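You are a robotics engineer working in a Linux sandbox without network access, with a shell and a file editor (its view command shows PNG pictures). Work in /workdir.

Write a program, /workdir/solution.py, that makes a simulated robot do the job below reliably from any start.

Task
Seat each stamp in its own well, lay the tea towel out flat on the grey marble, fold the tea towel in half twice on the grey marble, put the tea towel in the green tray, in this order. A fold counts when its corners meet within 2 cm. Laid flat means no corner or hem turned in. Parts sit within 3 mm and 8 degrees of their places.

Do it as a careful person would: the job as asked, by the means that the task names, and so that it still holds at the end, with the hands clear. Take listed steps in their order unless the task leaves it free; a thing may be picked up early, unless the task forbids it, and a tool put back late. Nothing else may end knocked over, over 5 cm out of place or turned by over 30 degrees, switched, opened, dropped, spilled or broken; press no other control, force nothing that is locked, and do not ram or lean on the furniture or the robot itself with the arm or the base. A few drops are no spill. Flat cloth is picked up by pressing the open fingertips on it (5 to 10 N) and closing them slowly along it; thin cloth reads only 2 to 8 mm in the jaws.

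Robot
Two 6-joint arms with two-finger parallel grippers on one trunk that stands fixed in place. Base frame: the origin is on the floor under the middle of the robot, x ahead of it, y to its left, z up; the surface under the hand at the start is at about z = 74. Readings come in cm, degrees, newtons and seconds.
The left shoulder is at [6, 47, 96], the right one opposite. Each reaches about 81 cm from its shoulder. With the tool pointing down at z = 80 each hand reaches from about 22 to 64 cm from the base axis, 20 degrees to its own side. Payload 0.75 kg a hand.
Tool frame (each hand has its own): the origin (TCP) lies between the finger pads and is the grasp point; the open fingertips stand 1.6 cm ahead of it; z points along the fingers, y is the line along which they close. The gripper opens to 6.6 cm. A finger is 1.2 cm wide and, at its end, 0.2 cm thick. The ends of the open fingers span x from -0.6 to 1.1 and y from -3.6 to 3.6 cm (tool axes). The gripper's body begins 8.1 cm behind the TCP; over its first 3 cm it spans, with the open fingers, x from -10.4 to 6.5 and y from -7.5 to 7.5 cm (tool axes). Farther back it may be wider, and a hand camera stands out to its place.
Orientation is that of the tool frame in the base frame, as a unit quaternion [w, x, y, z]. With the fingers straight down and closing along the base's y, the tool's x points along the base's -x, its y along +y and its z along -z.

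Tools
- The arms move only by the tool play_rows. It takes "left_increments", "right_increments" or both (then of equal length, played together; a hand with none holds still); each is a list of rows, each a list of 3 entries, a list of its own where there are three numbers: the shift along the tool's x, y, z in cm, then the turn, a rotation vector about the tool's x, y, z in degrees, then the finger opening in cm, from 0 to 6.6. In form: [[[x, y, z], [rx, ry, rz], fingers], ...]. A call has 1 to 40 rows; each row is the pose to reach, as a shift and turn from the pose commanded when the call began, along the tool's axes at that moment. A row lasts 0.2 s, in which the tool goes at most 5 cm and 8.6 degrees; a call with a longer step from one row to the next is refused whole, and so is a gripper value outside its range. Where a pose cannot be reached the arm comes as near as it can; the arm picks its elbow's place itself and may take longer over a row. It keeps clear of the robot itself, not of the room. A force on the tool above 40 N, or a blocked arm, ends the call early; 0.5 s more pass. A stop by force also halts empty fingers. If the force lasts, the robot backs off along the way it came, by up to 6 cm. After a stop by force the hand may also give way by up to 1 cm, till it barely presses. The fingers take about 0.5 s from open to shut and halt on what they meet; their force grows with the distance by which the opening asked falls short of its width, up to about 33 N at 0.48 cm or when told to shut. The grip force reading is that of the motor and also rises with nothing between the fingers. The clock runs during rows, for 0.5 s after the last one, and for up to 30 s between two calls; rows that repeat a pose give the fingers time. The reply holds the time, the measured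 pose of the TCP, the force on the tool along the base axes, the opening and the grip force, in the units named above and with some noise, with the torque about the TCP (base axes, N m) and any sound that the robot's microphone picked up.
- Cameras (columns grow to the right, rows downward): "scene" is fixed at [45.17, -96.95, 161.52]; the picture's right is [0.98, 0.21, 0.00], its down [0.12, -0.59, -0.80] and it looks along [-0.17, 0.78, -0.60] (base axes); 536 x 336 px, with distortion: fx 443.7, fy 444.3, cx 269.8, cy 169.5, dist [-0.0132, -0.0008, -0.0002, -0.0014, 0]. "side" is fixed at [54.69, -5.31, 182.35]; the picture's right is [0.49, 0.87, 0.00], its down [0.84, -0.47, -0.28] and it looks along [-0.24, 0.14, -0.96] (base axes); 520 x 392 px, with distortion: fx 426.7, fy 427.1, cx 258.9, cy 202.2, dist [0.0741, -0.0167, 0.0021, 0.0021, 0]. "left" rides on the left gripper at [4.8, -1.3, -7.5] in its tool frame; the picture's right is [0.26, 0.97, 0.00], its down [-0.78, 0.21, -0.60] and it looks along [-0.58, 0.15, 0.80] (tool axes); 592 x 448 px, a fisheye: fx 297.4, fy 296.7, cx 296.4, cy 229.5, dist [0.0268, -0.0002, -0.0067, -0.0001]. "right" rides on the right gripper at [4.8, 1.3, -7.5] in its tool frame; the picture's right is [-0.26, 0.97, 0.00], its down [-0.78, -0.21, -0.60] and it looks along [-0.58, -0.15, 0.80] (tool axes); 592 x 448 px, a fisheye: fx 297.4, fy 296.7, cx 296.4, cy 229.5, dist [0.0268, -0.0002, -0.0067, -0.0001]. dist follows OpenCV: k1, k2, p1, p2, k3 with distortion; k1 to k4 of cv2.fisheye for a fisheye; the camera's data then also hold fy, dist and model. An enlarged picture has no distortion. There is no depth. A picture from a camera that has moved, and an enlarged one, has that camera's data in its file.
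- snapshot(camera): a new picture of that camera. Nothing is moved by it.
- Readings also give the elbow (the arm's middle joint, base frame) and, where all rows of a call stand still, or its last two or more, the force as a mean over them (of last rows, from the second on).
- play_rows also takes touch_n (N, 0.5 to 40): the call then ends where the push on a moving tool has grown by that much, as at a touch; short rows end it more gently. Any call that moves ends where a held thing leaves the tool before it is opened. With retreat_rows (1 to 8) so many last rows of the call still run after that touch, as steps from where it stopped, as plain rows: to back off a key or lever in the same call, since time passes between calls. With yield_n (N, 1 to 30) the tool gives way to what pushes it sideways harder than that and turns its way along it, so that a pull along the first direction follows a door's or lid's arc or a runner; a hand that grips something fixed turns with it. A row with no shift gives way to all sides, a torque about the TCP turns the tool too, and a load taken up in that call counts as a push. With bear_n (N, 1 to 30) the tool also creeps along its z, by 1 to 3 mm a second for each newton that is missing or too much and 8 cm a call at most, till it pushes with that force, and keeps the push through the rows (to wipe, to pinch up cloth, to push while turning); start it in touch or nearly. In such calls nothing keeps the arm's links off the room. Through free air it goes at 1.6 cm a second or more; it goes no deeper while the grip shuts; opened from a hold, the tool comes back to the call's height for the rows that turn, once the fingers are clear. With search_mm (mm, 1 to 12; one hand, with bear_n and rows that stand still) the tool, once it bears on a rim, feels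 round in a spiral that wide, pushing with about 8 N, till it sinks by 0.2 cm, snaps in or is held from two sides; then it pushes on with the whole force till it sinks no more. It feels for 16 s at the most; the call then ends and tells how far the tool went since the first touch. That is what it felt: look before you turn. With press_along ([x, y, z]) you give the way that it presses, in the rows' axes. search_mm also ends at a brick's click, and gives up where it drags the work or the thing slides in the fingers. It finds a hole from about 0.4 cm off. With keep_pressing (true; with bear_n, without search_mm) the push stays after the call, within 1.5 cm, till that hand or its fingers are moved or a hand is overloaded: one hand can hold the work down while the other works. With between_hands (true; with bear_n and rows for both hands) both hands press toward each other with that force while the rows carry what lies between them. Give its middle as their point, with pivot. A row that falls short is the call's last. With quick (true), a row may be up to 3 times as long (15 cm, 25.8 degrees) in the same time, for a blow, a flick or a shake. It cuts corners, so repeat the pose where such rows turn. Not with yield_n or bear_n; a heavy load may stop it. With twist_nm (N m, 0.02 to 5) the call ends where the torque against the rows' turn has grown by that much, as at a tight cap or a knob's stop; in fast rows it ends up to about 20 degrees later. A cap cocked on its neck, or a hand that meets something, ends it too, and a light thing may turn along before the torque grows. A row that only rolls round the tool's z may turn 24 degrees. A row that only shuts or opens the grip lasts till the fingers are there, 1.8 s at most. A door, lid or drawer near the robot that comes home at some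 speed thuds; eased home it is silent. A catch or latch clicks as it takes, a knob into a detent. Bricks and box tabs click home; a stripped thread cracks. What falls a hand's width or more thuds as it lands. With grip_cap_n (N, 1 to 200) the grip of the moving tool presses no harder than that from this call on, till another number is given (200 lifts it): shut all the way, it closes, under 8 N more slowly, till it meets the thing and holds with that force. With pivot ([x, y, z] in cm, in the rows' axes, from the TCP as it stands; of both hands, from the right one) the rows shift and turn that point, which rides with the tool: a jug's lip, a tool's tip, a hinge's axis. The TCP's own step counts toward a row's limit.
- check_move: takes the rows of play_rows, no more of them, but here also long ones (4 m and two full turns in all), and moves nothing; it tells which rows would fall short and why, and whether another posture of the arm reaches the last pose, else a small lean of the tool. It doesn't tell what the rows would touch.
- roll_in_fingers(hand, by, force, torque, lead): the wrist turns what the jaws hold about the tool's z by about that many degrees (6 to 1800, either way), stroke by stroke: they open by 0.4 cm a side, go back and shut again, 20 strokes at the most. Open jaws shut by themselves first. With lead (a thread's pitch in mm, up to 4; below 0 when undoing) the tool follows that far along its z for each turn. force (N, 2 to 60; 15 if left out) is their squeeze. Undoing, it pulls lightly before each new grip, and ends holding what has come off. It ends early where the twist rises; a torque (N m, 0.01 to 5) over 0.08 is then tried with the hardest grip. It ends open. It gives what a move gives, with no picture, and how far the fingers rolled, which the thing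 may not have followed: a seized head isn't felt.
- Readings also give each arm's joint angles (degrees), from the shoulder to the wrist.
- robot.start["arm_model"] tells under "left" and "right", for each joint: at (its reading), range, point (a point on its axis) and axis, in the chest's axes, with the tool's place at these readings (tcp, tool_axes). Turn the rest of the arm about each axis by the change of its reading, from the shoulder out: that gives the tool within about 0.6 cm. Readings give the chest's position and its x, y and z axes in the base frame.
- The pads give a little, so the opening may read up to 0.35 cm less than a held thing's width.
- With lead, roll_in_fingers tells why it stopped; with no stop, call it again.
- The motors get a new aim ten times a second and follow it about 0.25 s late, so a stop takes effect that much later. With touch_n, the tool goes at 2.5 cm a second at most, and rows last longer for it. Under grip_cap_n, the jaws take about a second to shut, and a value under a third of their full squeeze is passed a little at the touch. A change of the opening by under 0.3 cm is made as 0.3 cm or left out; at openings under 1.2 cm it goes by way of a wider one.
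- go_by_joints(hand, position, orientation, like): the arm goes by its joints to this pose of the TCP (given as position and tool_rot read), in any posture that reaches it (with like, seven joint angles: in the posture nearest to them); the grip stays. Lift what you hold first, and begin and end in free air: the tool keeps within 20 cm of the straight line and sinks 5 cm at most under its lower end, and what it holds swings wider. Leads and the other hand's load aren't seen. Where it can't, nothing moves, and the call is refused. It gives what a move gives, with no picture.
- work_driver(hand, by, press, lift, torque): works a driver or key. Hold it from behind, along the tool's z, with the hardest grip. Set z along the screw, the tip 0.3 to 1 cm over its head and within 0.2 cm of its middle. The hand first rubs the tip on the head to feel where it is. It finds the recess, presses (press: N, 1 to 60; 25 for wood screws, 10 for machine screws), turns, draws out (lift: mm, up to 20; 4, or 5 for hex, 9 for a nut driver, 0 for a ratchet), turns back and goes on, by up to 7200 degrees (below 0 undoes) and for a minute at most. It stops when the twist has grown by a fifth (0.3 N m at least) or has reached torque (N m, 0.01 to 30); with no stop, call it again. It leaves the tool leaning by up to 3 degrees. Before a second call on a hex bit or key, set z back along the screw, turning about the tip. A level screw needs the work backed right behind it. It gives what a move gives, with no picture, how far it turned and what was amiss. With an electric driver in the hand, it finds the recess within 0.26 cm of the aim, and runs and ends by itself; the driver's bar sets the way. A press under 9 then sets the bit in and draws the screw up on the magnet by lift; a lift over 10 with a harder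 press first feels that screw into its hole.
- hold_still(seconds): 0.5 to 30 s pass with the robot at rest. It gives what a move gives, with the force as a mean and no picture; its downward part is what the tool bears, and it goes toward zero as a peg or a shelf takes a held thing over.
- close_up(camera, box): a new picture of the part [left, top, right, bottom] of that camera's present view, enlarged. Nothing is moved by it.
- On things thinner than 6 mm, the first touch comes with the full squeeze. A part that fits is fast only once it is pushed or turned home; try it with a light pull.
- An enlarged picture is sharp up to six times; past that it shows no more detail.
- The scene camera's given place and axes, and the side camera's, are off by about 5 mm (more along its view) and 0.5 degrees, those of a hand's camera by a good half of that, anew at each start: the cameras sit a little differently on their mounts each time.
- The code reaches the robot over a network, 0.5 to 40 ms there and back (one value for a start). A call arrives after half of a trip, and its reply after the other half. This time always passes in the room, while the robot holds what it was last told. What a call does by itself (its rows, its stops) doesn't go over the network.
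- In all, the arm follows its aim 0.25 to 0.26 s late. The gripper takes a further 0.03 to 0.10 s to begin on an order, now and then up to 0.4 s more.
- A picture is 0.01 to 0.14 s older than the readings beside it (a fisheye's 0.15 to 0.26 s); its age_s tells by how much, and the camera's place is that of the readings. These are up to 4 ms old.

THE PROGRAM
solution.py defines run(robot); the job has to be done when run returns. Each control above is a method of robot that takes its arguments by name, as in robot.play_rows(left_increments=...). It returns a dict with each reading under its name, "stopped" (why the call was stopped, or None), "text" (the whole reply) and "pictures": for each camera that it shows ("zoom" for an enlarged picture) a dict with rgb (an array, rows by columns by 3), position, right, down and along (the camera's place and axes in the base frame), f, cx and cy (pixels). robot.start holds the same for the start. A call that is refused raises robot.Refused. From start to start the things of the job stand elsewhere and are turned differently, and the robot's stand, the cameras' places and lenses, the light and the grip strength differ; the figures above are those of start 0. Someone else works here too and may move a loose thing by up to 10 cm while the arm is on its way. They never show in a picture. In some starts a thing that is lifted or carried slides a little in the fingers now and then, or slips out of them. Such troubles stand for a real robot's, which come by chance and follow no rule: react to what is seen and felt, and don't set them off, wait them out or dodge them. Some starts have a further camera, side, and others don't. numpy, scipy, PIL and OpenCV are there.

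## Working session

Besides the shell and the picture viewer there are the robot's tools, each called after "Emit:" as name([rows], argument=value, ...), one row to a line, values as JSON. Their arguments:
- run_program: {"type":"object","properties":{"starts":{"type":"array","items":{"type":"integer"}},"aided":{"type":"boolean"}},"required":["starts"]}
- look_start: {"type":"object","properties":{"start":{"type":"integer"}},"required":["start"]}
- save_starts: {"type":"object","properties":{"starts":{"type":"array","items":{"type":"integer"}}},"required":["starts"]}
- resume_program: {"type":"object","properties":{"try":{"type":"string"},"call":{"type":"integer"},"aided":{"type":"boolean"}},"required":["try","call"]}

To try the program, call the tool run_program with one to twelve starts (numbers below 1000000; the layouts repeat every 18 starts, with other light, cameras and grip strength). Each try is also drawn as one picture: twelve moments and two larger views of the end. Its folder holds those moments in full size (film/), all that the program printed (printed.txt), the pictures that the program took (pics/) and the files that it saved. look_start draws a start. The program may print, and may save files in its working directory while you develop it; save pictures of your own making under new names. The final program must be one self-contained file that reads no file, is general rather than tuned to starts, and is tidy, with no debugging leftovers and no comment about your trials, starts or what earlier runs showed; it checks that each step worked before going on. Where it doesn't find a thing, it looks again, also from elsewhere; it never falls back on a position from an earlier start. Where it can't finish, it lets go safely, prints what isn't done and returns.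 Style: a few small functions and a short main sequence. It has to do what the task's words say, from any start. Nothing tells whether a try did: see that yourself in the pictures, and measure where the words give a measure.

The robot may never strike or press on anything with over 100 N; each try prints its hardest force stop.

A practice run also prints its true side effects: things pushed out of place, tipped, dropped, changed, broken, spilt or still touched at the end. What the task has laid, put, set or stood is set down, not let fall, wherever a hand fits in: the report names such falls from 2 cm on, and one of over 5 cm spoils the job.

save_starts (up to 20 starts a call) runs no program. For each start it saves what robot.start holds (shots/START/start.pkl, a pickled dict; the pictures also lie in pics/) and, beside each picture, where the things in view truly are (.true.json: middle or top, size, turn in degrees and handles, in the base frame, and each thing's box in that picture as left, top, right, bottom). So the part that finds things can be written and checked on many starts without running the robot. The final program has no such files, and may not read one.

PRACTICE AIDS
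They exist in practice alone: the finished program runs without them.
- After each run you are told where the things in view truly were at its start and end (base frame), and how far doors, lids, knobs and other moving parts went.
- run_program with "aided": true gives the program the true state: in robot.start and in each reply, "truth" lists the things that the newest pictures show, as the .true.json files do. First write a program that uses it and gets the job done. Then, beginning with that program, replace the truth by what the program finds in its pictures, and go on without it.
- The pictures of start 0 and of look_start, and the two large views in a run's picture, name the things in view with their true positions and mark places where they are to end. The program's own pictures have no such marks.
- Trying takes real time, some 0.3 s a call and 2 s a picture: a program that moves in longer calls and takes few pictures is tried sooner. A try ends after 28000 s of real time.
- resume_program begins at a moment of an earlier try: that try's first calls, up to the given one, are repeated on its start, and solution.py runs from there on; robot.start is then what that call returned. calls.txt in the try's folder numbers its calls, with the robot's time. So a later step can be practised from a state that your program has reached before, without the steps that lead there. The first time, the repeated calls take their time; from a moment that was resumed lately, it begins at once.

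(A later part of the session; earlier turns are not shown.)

```bash
cd /workdir; cat dev/src/f_fold.py; cat dev/src/d_clothsee.py; cat solution.py | tail -60; cat dev/dbg.py
```

```text
# ---------------------------------------------------------------- folding the towel

OVER_BODY = 11
SCOOP_LEAN = 42


def in_reach(site, hand, spot, line):
    return spot[0] > site.edge + 6.5 and pinch_turn(hand, spot, line, [line], most=16) is not None


def take_end(arms, hand, spot, line, width, astride=0):
    """Pinch up a ridge at one end of a fold's line, and ease it off the marble."""
    turn = pinch_turn(hand, spot, line, [line], 8 * (hand == "right"))
    if turn is None:
        raise Trouble("the towel lies out of reach")
    arms.jump(hand, *tips_at(hand, at(spot + 1.5 * way(line) * -SIGN[hand], TABLE + 9), line, 12 * (hand == "right"))[:2])
    pinch(arms, hand, spot, turn, width, 7, astride)
    if not lift(arms, hand, by=1.2):
        raise Trouble("the fingers did not catch the towel")


def on_middle(towel, spot, outward, hem):
    """The place on the towel's middle line, beside the white stripe nearest to a spot, just inside the hem that lies outward."""
    outward = towel.stripe_way(spot, outward)
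    side = way(bearing(outward) + 90)
    beside = side * np.sign(side @ hem) * WHITE_STRIPE / 2
    spot = towel.end_of(spot, outward) - 2.2 * outward
    return towel.white_stripe(spot - beside, side) + beside


def close_view(arms, hand, spot):
    return Towel([view_from_above(arms, hand, spot, 88, 0, box(spot, 8))], spot - 10, spot + 10)


def middle_line(towel, hem):
    """For each hand its end of the line across the towel's middle, as measured from the left edge."""
    middle = towel.places.mean(0)
    across = towel.stripe_way(middle, [1, 0])
    along = way(bearing(across) + 90)
    middle = towel.end_of(middle, along) - BLUE_LENGTH / 2 * along
    return {hand: on_middle(towel, middle - SIGN[hand] * 12 * across, -SIGN[hand] * across, hem * along) for hand in HANDS}


def slide(arms, site, hand, end, pivot):
    """Press beside this hand's end of the line with shut fingers, and draw the towel round until the hand can pinch that end."""
    def line(place):
        return bearing((pivot - place) * SIGN[hand])
    places = [vec(max(end[0], site.edge + 7.5), end[1] - SIGN[hand] * by) for by in np.arange(0, 16, 0.5)]
    target = next((place for place in places if in_reach(site, hand, place + [0, SIGN[hand]], line(place))), places[-1])
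    start, stop = (at(np.maximum(place - SIGN[hand] * 7 * way(line(place) + 90), [site.edge + 7, site.low + 2]), TABLE - 0.2)
                   for place in (end, target))
    arms.park(OTHER[hand])
    arms.fingers(hand, 0)
    arms.jump(hand, *tips_at(hand, start + [0, 0, 10])[:2])
    arms.follow({hand: [tips_at(hand, point) for point in (start + [0, 0, 2], start, stop, stop + [0, 0, 3])]}, step=1.2)
    arms.follow({hand: [(*tips_at(hand, stop + [0, 0, 12])[:2], OPEN)]})


def bring_into_reach(arms, site, towel, hem):
    """Turn the flat towel as little as will let each hand reach its end of the middle line; gives these ends."""
    for _ in range(5):
        ends = middle_line(towel, hem)
        short = [hand for hand in HANDS if not in_reach(site, hand, ends[hand], bearing(ends["left"] - ends["right"]))]
        if not short:
            return ends
        slide(arms, site, short[-1], ends[short[-1]], ends[OTHER[short[-1]]])
        towel = survey(arms, site)
    raise Trouble("the towel could not be brought into reach")


def carry_line(arms, span, stages, lean=0):
    """Take the line between the hands through stages of its middle, its bearing and its height."""
    carry(arms, {hand: [tips_at(hand, at(middle - SIGN[hand] * span / 2 * way(line), TABLE + z), line, lean) for middle, line, z in stages]
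                 for hand in HANDS}, step=1.8)


def raise_line(arms, near, far, height, place, turned, lean):
    """Lift the towel by a line until it hangs double, and take that line to a place, turned to a bearing."""
    middle, line = (near + far) / 2, bearing(far - near)
    carry_line(arms, norm(far - near), [(middle, line, 6), (middle, line, height)])
    carry_line(arms, norm(far - near), [((middle + place) / 2, (line + turned) / 2, height), (place, turned, height)], lean)


def lay_outward(arms, site, near, far, depth, lane, reach):
    """Hang the doubled towel before the worktop, and draw it up over the edge until its fold is so far from that."""
    raise_line(arms, near, far, depth + 3.5, vec(site.edge + 10, lane), 90, 12)
    path = [(4, depth + 3), (-4, depth + 2), (-4, max(depth - 3.5, OVER_BODY)), (3, max(depth - 6, OVER_BODY)), (reach - 10, 4.4), (reach, 1.4)]
    carry_line(arms, norm(far - near), [(vec(site.edge + x, lane), 90, z) for x, z in path], 12)
    let_go(arms, *HANDS, ahead=(2, 0))
    return vec(site.edge + reach - depth / 2 + 1, lane)


def lay_rightward(arms, site, near, far):
    """Lay the doubled towel down from the left, so that its fold faces the right hand."""
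    span, end = norm(far - near), max(site.low + 2.5, -3)
    x, start = site.edge + 7 + span / 2, min(end + 27, 26.5)
    raise_line(arms, near, far, 23, vec(x, start), 0, 0)
    carry_line(arms, span, [(vec(x, y), 0, z) for y, z in ((start - 1, 21.5), (start - 7.5, 18.3), (end + 4, 5), (end, 1.4))])
    let_go(arms, *HANDS, ahead=(0, -1.5))
    return vec(x, end + 10)


def see_folded(arms, site, near, size):
    arms.park("right")
    picture = overlook(arms, "left", box(near, np.divide(size, 2) + 2))
    return Towel([picture], np.maximum(near - 20, [0, site.low - 1]), near + 20, TABLE + 0.3)


def fold_across(arms, site, towel):
    """Bring the short edges of the flat towel together; gives how it then lies, and the way its fold faces."""
    hem = towel.hem_end()
    ends = bring_into_reach(arms, site, towel, hem)
    for hand in HANDS:
        across = ends["left"] - ends["right"]
        ends[hand] = on_middle(close_view(arms, hand, ends[hand]), ends[hand], -SIGN[hand] * across, hem * way(bearing(across) + 90))
        take_end(arms, hand, ends[hand], bearing(ends["left"] - ends["right"]), 3.4, 0.5)
    far, near = ends["left"], ends["right"]
    lane = max(site.low + WIDTH / 2 + 1.2, 3)
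    if in_reach(site, "right", vec(site.edge + 7, lane + 1), 0):
        return see_folded(arms, site, lay_outward(arms, site, near, far, LENGTH / 2 - 1.2, lane, 26.5), (LENGTH / 2, WIDTH)), 0
    return see_folded(arms, site, lay_rightward(arms, site, near, far), (WIDTH, LENGTH / 2)), -90


def fold_along(arms, site, half, facing):
    """Fold the doubled towel once more, square to its first fold, which faces along a bearing."""
    a, b, c, d = half.quadrilateral(facing + 90)
    crest, hems = sorted([(a + b) / 2, (c + d) / 2], key=lambda spot: -spot @ way(facing))
    ends = [crest + 1.6 * unit(hems - crest), hems + 1.4 * unit(crest - hems)]
    hands = HANDS if facing == 0 else HANDS[::-1]
    far, near = (ends[hands.index(hand)] for hand in HANDS)
    for hand, spot, astride in zip(hands, ends, (0.2, 0.5)):
        take_end(arms, hand, spot, bearing(far - near), 6.4, astride)
    lane = min(site.marble[1] - 3, 13)
    return see_folded(arms, site, lay_outward(arms, site, near, far, WIDTH / 2 - 2.5, lane, 17.5), (WIDTH / 2, LENGTH / 2))


def scooping(line, lean=SCOOP_LEAN):
    """The turn of the left hand that slants down toward a fold from along a bearing."""
    return tool(line - 90, lean, line + 180)


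def scoop(arms, crest, line, depth, width=3.6):
    """Slide the lower finger of the slanting left hand under a fold, coming from along a bearing, and shut the fingers."""
    turn = scooping(line)
    lower = turn.apply(TIPS + [0, width / 2, 0])
    path = [(at(crest + out * way(line), TABLE + z) - lower, turn, width) for out, z in ((2, 8), (2, 1.5), (1.2, 0.2), (-depth, 0.2))]
    arms.jump("left", *path[0][:2])
    arms.follow({"left": path[:2]})
    arms.follow({"left": path[2:]}, step=0.5)
    arms.follow({"left": [(arms.goal("left")[0] + share * 0.6 * turn.apply([0, width / 2, 0]), None, width * (1 - share))
                          for share in (0.25, 0.5, 0.75, 1, 1, 1)]})
    HOOK[0]("shut")
    return lift(arms, "left", by=2)


def put_in_tray(arms, site, packet):
    """Draw the folded towel by the middle of its last fold round toward the tray, and over the rim into it."""
    site.tray, site.tray_turn = find_tray(arms, site.tray)
    middle, _, _, across = packet.frame()
    crest, line, ahead = packet.end_of(middle, across), bearing(across), site.tray_turn + 90
    skew = next((skew for skew in range(0, 60, 5) if room(
        "left", at(crest + 2 * way(line + skew), TABLE + 2) - scooping(line + skew).apply(TIPS), scooping(line + skew)) > 8), 60)
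    if not any(scoop(arms, crest, line + skew, depth) for depth in (1.0, 1.8, 2.6)):
        raise Trouble("the folded towel was not caught")
    path = [(crest + [1.5, 2], 3, 12), (crest + [4, 8], 3, 42), (site.tray - 20 * way(ahead) + [2, 0], 4, ahead - 15),
            (site.tray - 10 * way(ahead), 7, ahead), (site.tray, 5, ahead), (site.tray + 6.3 * way(ahead), 2.2, ahead)]
    turns = [scooping(toward + skew, lean) for (_, _, toward), lean in zip(path, [SCOOP_LEAN] * 5 + [25])]
    carry(arms, {"left": [(at(place, TABLE + z) - turn.apply(TIPS), turn, None) for (place, z, _), turn in zip(path, turns)]}, 1.5)
    arms.follow({"left": [(None, None, 1.2)] * 3 + [(arms.goal("left")[0] - turns[-1].apply([0, 0, 6]), None, None)]}, step=1)
    return Towel([overlook(arms, "left", box(site.tray, TRAY / 2 + 1), -90)], site.tray - 18, site.tray + 18, TRAY_FLOOR + 0.3)
# ---------------------------------------------------------------- seeing marble, tray and towel

MARBLE, TRAY, TRAY_RIM, TRAY_FLOOR = vec(38, 50), vec(27, 20.5), TABLE + 2.2, TABLE + 0.4
LENGTH, WIDTH, BLUE_STRIPE, WHITE_STRIPE = 44.0, 30.2, 3.2, 1.2
WORKTOP = vec(12, -40), vec(72, 80)
SCALE = 6

Corner = namedtuple("Corner", "score place along across sense")


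def disc(radius):
    return cv2.getStructuringElement(cv2.MORPH_ELLIPSE, (2 * round(radius * SCALE) + 1,) * 2)


def largest(mask):
    parts, count = ndimage.label(mask)
    return parts == 1 + np.argmax(np.bincount(parts.ravel(), minlength=2)[1:])


def rectangle(places):
    """Middle, size and bearing of the long side of the smallest rectangle round some places."""
    middle, size, angle = cv2.minAreaRect(np.float32(places[:, :2]))
    return vec(*middle), vec(max(size), min(size)), wrap(angle + 90 * (size[1] > size[0]), 180)


def see_marble(picture):
    """Middle of the marble, as the oblong with the best border of grey against wood, and that border's contrast."""
    points = grid(*WORKTOP, TABLE, SCALE)
    rgb = redraw(picture, points)
    warmth = np.where(rgb.max(2) > 40, np.clip(-blueness(rgb), -0.05, 0.45), 0.15)
    rows, columns = np.int32(MARBLE * SCALE)
    border = np.pad(np.pad(np.zeros((rows - 2 * SCALE, columns - 2 * SCALE)), SCALE, constant_values=-1), SCALE, constant_values=1)
    contrast = cv2.filter2D(warmth, -1, border - border.mean() * np.abs(border) / np.abs(border).mean()) / (border > 0).sum()
    return points[np.unravel_index(contrast.argmax(), contrast.shape)][:2], contrast.max()


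def see_tray(picture):
    """Middle, size and bearing of the largest green thing; None if there is none."""
    points = grid(*WORKTOP, TRAY_RIM, SCALE)
    red, green, blue = np.moveaxis(np.log(cv2.GaussianBlur(redraw(picture, points), (0, 0), 1) + np.float32(8)), 2, 0)
    mask = ndimage.binary_opening((green - red > 0.17) & (blue - green < 0.3 * (green - red)), disc(0.2))
    mask &= largest(cv2.dilate(np.uint8(mask), disc(1.5)))
    return rectangle(points[mask]) if mask.sum() > 60 * SCALE ** 2 else None


class Towel:
    """The towel on the worktop, between two corners of a box, as pictures of equal bands of that box show it."""

    def __init__(self, pictures, low, high, height=TABLE):
        self.points = grid(low, high, height + 0.1, SCALE)
        bands = map(redraw, pictures, np.array_split(self.points, len(pictures)))
        self.rgb = cv2.GaussianBlur(np.vstack(list(bands)), (0, 0), 0.7)
        level = np.log(self.rgb + np.float32(8))
        tint = np.minimum(level[..., 2] - level[..., 0], 3 * (level[..., 2] - level[..., 1]))
        grey = (np.abs(tint) < 0.25) & (self.rgb.min(2) > 40)
        cast, light = (np.median(values[grey]) if grey.any() else 0 for values in (tint, self.rgb.max(2)))
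        self.hidden = ndimage.binary_opening((self.rgb.max(2) <= 0.45 * light) & (tint < cast + 0.4), disc(0.4))
        blue = ndimage.binary_opening((tint > cast + 0.25) & (level[..., 1] > level[..., 0]) & ~self.hidden, disc(0.3))
        self.shape = ndimage.binary_fill_holes(largest(cv2.morphologyEx(np.uint8(blue), cv2.MORPH_CLOSE, disc(1.2))))
        self.blue = blue & self.shape
        self.places = self.points[self.shape][:, :2]
        if len(self.places) < 5 * SCALE ** 2:
            raise Trouble("the towel is not where it was expected")
        self.edge = max(cv2.findContours(np.uint8(self.shape), cv2.RETR_EXTERNAL, cv2.CHAIN_APPROX_NONE)[0], key=len)[:, 0, ::-1]
        self.outline = self.points[tuple(self.edge.T)][:, :2]

    def corners(self):
        """What looks most like corners of its blue part, best first, with the ways along the long and the short side."""
        u, v = np.meshgrid(np.arange(-2.9, 7, 0.4), np.arange(-1.9, 4, 0.4), indexing="ij")
        inside = (u > 0) & (v > 0)
        stripe = inside & (u % (BLUE_STRIPE + WHITE_STRIPE) < BLUE_STRIPE)
        near = np.exp(-np.hypot(u, v) / 4)
        weights = sum(share * part * near / near[part].sum() for share, part in ((1, stripe), (-0.3, inside & ~stripe), (-1.5, ~inside)))
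        blue = np.pad(np.float32(self.blue), 9 * SCALE)
        covered = np.pad(np.float32(self.shape | self.hidden), 9 * SCALE, constant_values=1)
        turns, scores = list(itertools.product(range(0, 360, 6), (90, -90))), []
        for angle, side in turns:
            offsets = np.int32(np.round(SCALE * (u[..., None] * way(angle) + v[..., None] * way(angle + side) + 9)))
            scores.append(sum(image[tuple(np.moveaxis(self.edge[:, None] + offsets[part], 2, 0))] @ weights[part]
                              for image, part in ((blue, inside), (covered, ~inside))))
        scores, places, found = np.array(scores), self.outline, []
        while scores.max() > 0.3:
            turn, spot = np.unravel_index(scores.argmax(), scores.shape)
            found.append(Corner(scores.max(), places[spot], way(turns[turn][0]), way(sum(turns[turn])), turns[turn][1] // 90))
            scores[:, norm(places - places[spot]) < 4] = 0
        return found

    def frame(self, facing=90):
        """Middle and size of the rectangle round its blue part, and the ways along the long and the short side."""
        middle, size, angle = rectangle(self.places)
        angle = wrap(angle - facing, 180) + facing
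        return middle, size, way(angle), way(angle - 90)

    def quadrilateral(self, facing=90):
        """Where straight lines along its four sides meet, in order round it, a long side first."""
        middle, size, along, across = self.frame(facing)
        lines = []
        for out, (reach, half) in zip((along, across, -along, -across), itertools.cycle((size / 2, size[::-1] / 2))):
            side = way(bearing(out) + 90)
            depth, place = (self.outline - middle) @ out, (self.outline - middle) @ side
            near = (depth > max(reach - 4, 0)) & (np.abs(place) < half - 2)
            slope, offset = np.polyfit(place[near], depth[near], 1) if near.sum() > 10 else (0, reach)
            lines.append(np.r_[out - slope * side, offset])
        return np.array([middle + np.linalg.solve([a[:2], b[:2]], [a[2], b[2]]) for a, b in zip(lines, np.roll(lines, -1, 0))])

    def misfit(self, length, width):
        """By how many cm, at worst, it differs from a whole rectangle of this size."""
        tips = self.quadrilateral()
        sides = norm(np.roll(tips, -1, 0) - tips) - [length, width, length, width]
        bulges = [cv2.pointPolygonTest(np.float32(tips), place.tolist(), True) for place in self.outline[::3]]
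        return max(np.abs(sides).max() / 1.3, np.abs(bulges).max(), max(norm(self.outline - tip).min() for tip in tips))

    def colours(self, places):
        rows, columns = np.moveaxis((places - self.points[0, 0, :2]) * SCALE, -1, 0).astype(np.float32)
        return np.log(cv2.remap(self.rgb, columns, rows, cv2.INTER_LINEAR) + np.float32(8))

    def hem_end(self):
        """1 if, lying flat, it has its white hem at the left end, else -1."""
        a, b, c, d = self.quadrilateral()
        unlike = []
        for ends, out in (((a, d), unit(a - b)), ((b, c), unit(b - a))):
            line = np.linspace(*ends, 60)[3:-3, None]
            beyond, stripe = (self.colours(line + np.outer(start + vec(0.4, 0.6, 0.8), out)) for start in (0, -BLUE_STRIPE - WHITE_STRIPE))
            unlike.append(np.abs(beyond - stripe).mean())
        return 1 if unlike[0] < unlike[1] else -1

    def stripe_way(self, point, roughly):
        """The way in which the stripes run within a hand's breadth of a point."""
        smooth = cv2.GaussianBlur(np.float32(self.blue), (0, 0), 2)
        slopes = np.gradient(smooth, axis=0) + 1j * np.gradient(smooth, axis=1)
        near = (norm(self.points[..., :2] - point) < 12) & (cv2.erode(np.uint8(self.shape), disc(1)) > 0)
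        angle = np.degrees(np.angle(-(slopes[near] ** 2).sum())) / 2
        return way(bearing(roughly) + wrap(angle - bearing(roughly), 180))

    def white_stripe(self, point, along):
        """The place on the middle line of the white stripe that is nearest to a point."""
        offsets = self.points[self.blue][:, :2] - point
        phases = offsets[norm(offsets) < 6.6] @ along * 2 * np.pi / (BLUE_STRIPE + WHITE_STRIPE)
        taper = np.cos(norm(offsets[norm(offsets) < 6.6]) / 6.6 * np.pi / 2)
        return point + along * np.angle(-taper @ np.exp(1j * phases)) * (BLUE_STRIPE + WHITE_STRIPE) / (2 * np.pi)

    def end_of(self, point, out):
        """Where a line from a point leaves it."""
        band = self.places[np.abs((self.places - point) @ way(bearing(out) + 90)) < 2.2]
        if len(band) < 5 * SCALE ** 2:
            raise Trouble("the towel is no longer where it was")
        return point + out * np.percentile((band - point) @ out, 99)
import sys; sys.path.insert(0,'/workdir/dev')
from dbg import *
def run(robot):
    a,cp=begin(robot); watch_cloth(); v=variant('r072')
    main.HOOK[0]=lambda tag:(show(a,tag,'left'),st(a,tag))
    main.ROUNDS[0]=1
    g=main.middle_line
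    main.middle_line=lambda *k:(lambda r:(print('     middle line',r),r)[1])(g(*k))
    try:
        main.calibrate(a); site=main.Site(a); print('site',site.marble,site.tray)
        towel=main.spread(a,site); checkpoint(a,'flat',site=site,seen=towel)
        half,facing=main.fold_across(a,site,towel); checkpoint(a,'half',site=site,seen=half,facing=facing)
        packet=main.fold_along(a,site,half,facing); checkpoint(a,'packet',site=site,seen=packet)
        main.put_in_tray(a,site,packet); st(a,'end'); tray(a)
    except (Trouble,robot.Refused) as e:
        print('FAILED',repr(e))
    except Exception:
        import traceback; print(traceback.format_exc())
"""dev helpers: logging arms, state save/restore for resume"""
import sys,time,pickle,os,glob
sys.path.insert(0,'/workdir/dev')
import main
from main import *
np.set_printoptions(precision=2,suppress=True,linewidth=200)
T0=time.time()
_call=Arms.call
def call(self,control,**k):
    r=_call(self,control,**k)
    extra=[l for l in r['text'].split('\n') if l and not l.startswith(('time','left_','right_','chest','left joints','right joints','stops so'))]
    if extra: print('   note:',r['time'],control,extra)
    return r
Arms.call=call
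def show(a,tag,*hs):
    print(f"[{a.read['time']:.1f}s/{time.time()-T0:.0f}s] {tag}",*[f"{h} at {a.pose(h)[0]} off {a.pose(h)[0]-a.goal(h)[0]} F{a.read[h+'_force']} gap {a.gap(h)} q{a.joints(h).round().astype(int)}" for h in hs])
def thing(src,name):
    for t in (src.read if isinstance(src,Arms) else src).get('truth') or []:
        if t['name']==name: return t
def keep(name,obj): pickle.dump(obj,open(name+'.pkl','wb'))
def load(run,name): return pickle.load(open(glob.glob(f'/workdir/runs/{run}*/{name}.pkl')[0],'rb'))
def quiet():
    sys.stdout=open('log.txt','w',buffering=1)
def draw(pic,solids,pose,spots=None):
    im=np.array(pic['rgb']).copy()
    if spots is not None:
        for u,v in spots.astype(int): im[v,u]=(0,255,255)
    for s in solids:
        c=project(pic,placed(s,pose)); cv2.polylines(im,[np.int32(cv2.convexHull(np.float32(c))*16)],True,(0,0,0),1,cv2.LINE_AA,4)
    return im
NPIC=[0]
def save(tag,im):
    os.makedirs('dbg',exist_ok=True); NPIC[0]+=1; cv2.imwrite(f'dbg/{NPIC[0]:03d}_{tag}.jpg',np.ascontiguousarray(im[...,::-1])); return NPIC[0]
def short(v):
    if isinstance(v,np.ndarray): return str(v) if v.size<25 else f'array{v.shape}'
    if isinstance(v,(tuple,list)): return '('+', '.join(short(x) for x in v[:8])+')'
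    if isinstance(v,Rot): return 'R'
    if isinstance(v,dict): return 'pic' if 'rgb' in v else '{'+', '.join(f'{k}:{short(x)}' for k,x in v.items())+'}'
    if isinstance(v,Arms): return ''
    if isinstance(v,float): return f'{v:.2f}'
    return str(v)
ARMS=[None]
def trace(*names):
    for n in names:
        def wrapf(f,n):
            def g(*a,**k):
                if a and isinstance(a[0],Arms): ARMS[0]=a[0]
                try: r=f(*a,**k)
                except Trouble as e:
                    print(f'[{ARMS[0].read["time"]:.0f}s] {n} raised',e); raise
                A=ARMS[0]
                print(f'[{A.read["time"] if A else 0:.0f}s/{time.time()-T0:.0f}] {n}{short([x for x in a if isinstance(x,str)])} ->',short(r)); return r
            return g
        setattr(main,n,wrapf(getattr(main,n),n))
def watch_fits():
    _fo=main.fit_outline
    def fo(picture,solids,spots,g,f):
        r=_fo(picture,solids,spots,g,f); n=save('fit',draw(picture,solids,r[0],spots)); keep(f'dbg/{n:03d}',(picture,g,f)); print('     fit',n,r[0],round(r[1],2),'moved',r[0]-g[0]); return r
    main.fit_outline=fo

def watch_moves():
    _lo=Arms.lower_onto
    def lo(s,h,p,R,**k):
        r=_lo(s,h,p,R,**k); print('     lower_onto miss',s.pose(h)[0]-p,s.gap(h)); return r
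    Arms.lower_onto=lo
    _ph=main.press_home
    def ph(a,seat,turn):
        r=_ph(a,seat,turn); print('     press_home',r,a.pose('right')[0]-seat,a.read['right_force']); return r
    main.press_home=ph

# ---- checkpoints for resume_program
def ncalls():
    return NC[0]
NC=[0]
class Counting:
    def __init__(s,robot): s._r=robot; s.start=robot.start; s.Refused=robot.Refused
    def __getattr__(s,n):
        f=getattr(s._r,n)
        def g(**k):
            NC[0]+=1; r=f(**k); LAST[0]=r; return r
        return g
LAST=[None]
def checkpoint(a,tag,**extra):
    a.wait(); st={k:v for k,v in a.__dict__.items() if k!='robot'}
    keep('cp_'+tag,dict(state=st,start=a.robot.start,n=NC[0],extra=extra)); print('CHECKPOINT',tag,'call',NC[0],'time',a.read['time'])
def begin(robot):
    """Arms, and the extras of the checkpoint if this is a resumed run"""
    quiet(); r=Counting(robot)
    if robot.start['time']<0.01: a=Arms(r); ARMS[0]=a; return a,None
    for f in sorted(glob.glob('/workdir/runs/*/cp_*.pkl')):
        c=pickle.load(open(f,'rb')); rd=c['state']['read']
        if abs(rd['time']-robot.start['time'])<0.3 and norm(vec(*rd['left_position'])-robot.start['left_position'])<0.3 and norm(vec(*rd['right_position'])-robot.start['right_position'])<0.3:
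            r.start=c['start']; a=Arms(r); a.__dict__.update(c['state']); a.read.update(robot.start); NC[0]=c['n']; ARMS[0]=a; print('resumed',f); return a,dict(c['extra'],tag=f.split('cp_')[1][:-4])
    raise SystemExit('no checkpoint')
def corners(a):
    t=thing(a,'tea towel'); return None if t is None else np.array(t['own_corners'])
def towel(a,tag=''):
    t=thing(a,'tea towel'); print('   towel',tag,*((t['own_corners'],t['lies_open'],'top',t['top_z']) if t else ['unseen']))
def shot(a,tag,pic):
    n=save(tag,pic['rgb']); keep(f'dbg/{n:03d}_{tag}',dict(pic=pic,towel=thing(a,'tea towel'),truth=a.read.get('truth')))
_look=Arms.look
def look(s,*x,**k):
    p=_look(s,*x,**k)
    if LAST[0] and LAST[0].get('truth'): s.read['truth']=LAST[0]['truth']
    return p
Arms.look=look
def draw_towel(T,C=None,true=None):
    im=T.rgb.copy(); px=lambda p:tuple(np.int32((np.asarray(p)[:2]-T.points[0,0,:2])[::-1]*SCALE).tolist())
    cv2.drawContours(im,cv2.findContours(np.uint8(T.shape),cv2.RETR_EXTERNAL,cv2.CHAIN_APPROX_NONE)[0],-1,(255,255,0),1)
    for s,c,l,w,_ in C or []:
        if s<0.45: continue
        cv2.line(im,px(c),px(c+5*l),(255,0,0),2); cv2.line(im,px(c),px(c+2.5*w),(0,255,0),2); cv2.putText(im,'%d'%(100*s),px(c-2*l-2*w),0,0.45,(0,0,0),1,cv2.LINE_AA)
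    for i,c in enumerate([] if true is None else true): cv2.circle(im,px(c),3,(255,0,255),-1)
    return im
def tray(a,tag=''):
    t=thing(a,'green tray'); print('   tray',tag,t and {k:v for k,v in t.items() if k not in('name','box','size')})
def variant(name):
    os.makedirs('/workdir/locks',exist_ok=True)
    for i in range(99):
        try: os.mkdir(f'/workdir/locks/{name}_{i}'); print('VARIANT',i,time.strftime('%H:%M:%S')); return i
        except FileExistsError: pass
def survey_dbg(a,yc,tag):
    a.follow({h:[(None,None,OPEN)] for h in HANDS}); a.park('right')
    area=np.array([[x,yc+y,74] for x in (21,61) for y in (-26,0,26)],float)
    pic=overlook(a,area); shot(a,tag,pic); towel(a); return pic
def P(h,p,yaw=None,g=None): return (p,upright(h,p,yaw),g)
def meet(a):
    c=corners(a); print('   meet 03/12',norm(c[0]-c[3]).round(1),norm(c[1]-c[2]).round(1),'01/23',norm(c[0]-c[1]).round(1),norm(c[2]-c[3]).round(1),'02/13',norm(c[0]-c[2]).round(1),norm(c[1]-c[3]).round(1))
def pinch2(a,h,spot,turn,width,force=6):
    point = at(spot, TABLE + 0.8) - turn.apply(TIPS)
    a.follow({h: [(point + [0, 0, 4], turn, width), (point, None, None)]}, step=1.5)
    down = turn.inv().apply([0, 0, -1]).tolist()
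    a.fingers(h, *[width] * 5, bear_n=force, press_along=down)
    for _ in range(3):
        g=a.gap(h); ok=a.fingers(h, g/2, 0, 0, bear_n=force, press_along=down)
        if ok: break
def TP(h,p,yaw=None,g=None):
    """pose that puts the fingertips at p"""
    R=upright(h,p+[0,0,1.65],yaw); return (p-R.apply(TIPS),R,g)

def watch_cloth():
    """log the towel steps with the truth"""
    def after(name,f):
        g0=getattr(main,name)
        def g(*a,**k):
            A=a[0]
            try: r=g0(*a,**k)
            except Trouble as e: print(f'[{A.read["time"]:.0f}s] {name} raised',e); raise
            print(f'[{A.read["time"]:.0f}s/{time.time()-T0:.0f}] {name}',*[x for x in a if isinstance(x,str)],end=' '); f(A,a,r); return r
        setattr(main,name,g)
    def tw(A):
        t=thing(A,'tea towel'); return 'unseen' if t is None else f"{t['own_corners']} {t['lies_open']} top {t['top_z']}".replace(', ',',')
    def pin(A,a,r):
        h=a[1]; p,R=A.pose(h); tip=p+R.apply(TIPS); c=corners(A)
        print('spot',a[2].round(1),'miss',(tip-at(a[2],74)).round(1),'lean',round(np.degrees(np.arccos(-R.apply([0,0,1])[2]))),'w',a[4],'gap',A.gap(h),'' if c is None else f'nearest c{norm(c-tip).argmin()} {norm(c-tip).min():.1f}')
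    after('pinch',pin)
    after('lift',lambda A,a,r:print(r,[A.gap(h) for h in a[1:]],tw(A)))
    after('stretch',lambda A,a,r:print(round(r,1),[A.gap(h) for h in HANDS],tw(A)))
    after('raise_towel',lambda A,a,r:print(tw(A)))
    after('lay',lambda A,a,r:print(tw(A)))
    after('let_go',lambda A,a,r:print(tw(A)))
    after('take_corner',lambda A,a,r:print(r and (round(r.score,2),r.sense,round(bearing(r.along)))))
    after('find_tray',lambda A,a,r:print(r,(thing(A,'green tray') or {}).get('centre'),(thing(A,'green tray') or {}).get('yaw')))
    def sv(A,a,r):
        print('sides',norm(np.roll(r.quadrilateral(),-1,0)-r.quadrilateral()),'misfit',round(r.misfit(42.8,30.2),2),round(r.misfit(42.8,15.1),2),'hem',r.hem_end(),tw(A))
    after('survey',sv)
    after('see_folded',lambda A,a,r:print('sides',norm(np.roll(r.quadrilateral(),-1,0)-r.quadrilateral()),'misfit',round(r.misfit(max(a[3]),min(a[3])),2),tw(A),corner_gap(A)))
    after('slide',lambda A,a,r:print(a[3],tw(A)))
    _i=Towel.__init__
    def init(s,pic,low,high,height=TABLE):
        A=ARMS[0]; n=NPIC[0]+1; os.makedirs('dbg',exist_ok=True); keep(f'dbg/{n:03d}',dict(pic=pic,low=low,high=high,height=height,towel=thing(A,'tea towel')))
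        try: _i(s,pic,low,high,height)
        except Trouble: save('none',pic[0]['rgb']); raise
        caller=sys._getframe(1).f_code.co_name
        save(caller,draw_towel(s,s.corners() if caller in('survey','take_corner') else None,corners(A)))
    Towel.__init__=init
def corner_gap(a):
    c=corners(a); return None if c is None else f'MAX {norm(c[:,None]-c).max():.1f} 01/23 {norm(c[0]-c[1]):.1f} {norm(c[2]-c[3]):.1f} 03/12 {norm(c[0]-c[3]):.1f} {norm(c[1]-c[2]):.1f}'

def watch_carry():
    g0=main.carry
    def g(a,paths,*x,**k):
        g0(a,paths,*x,**k); t=thing(a,'tea towel'); print('     carried',[(a.pose(h)[0].round(1).tolist(),a.gap(h)) for h in paths],t and str(t['own_corners']).replace(', ',','))
    main.carry=g
def flat_state(a,site,run,n):
    d=pickle.load(open(f'/workdir/runs/{run}/dbg/{n:03d}.pkl','rb')); return Towel(d['pic'],d['low'],d['high'],d['height'])

def st(a,tag): t=thing(a,'tea towel'); print('   ',tag,t and str(t['own_corners']).replace(', ',','),t and t['top_z'],corner_gap(a))
def leaned(p,yaw,lean,toward): R=tool(yaw,lean,toward); return (p-R.apply(TIPS),R,None)
def tips(a,h): p,R=a.goal(h); return p+R.apply(TIPS)
def watch_sink():
    _s=Arms.sink
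    def s(a,h,*x,**k):
        r=_s(a,h,*x,**k); print('     sink miss',(a.pose(h)[0]-a.goal(h)[0]).round(2)); return r
    Arms.sink=s
```

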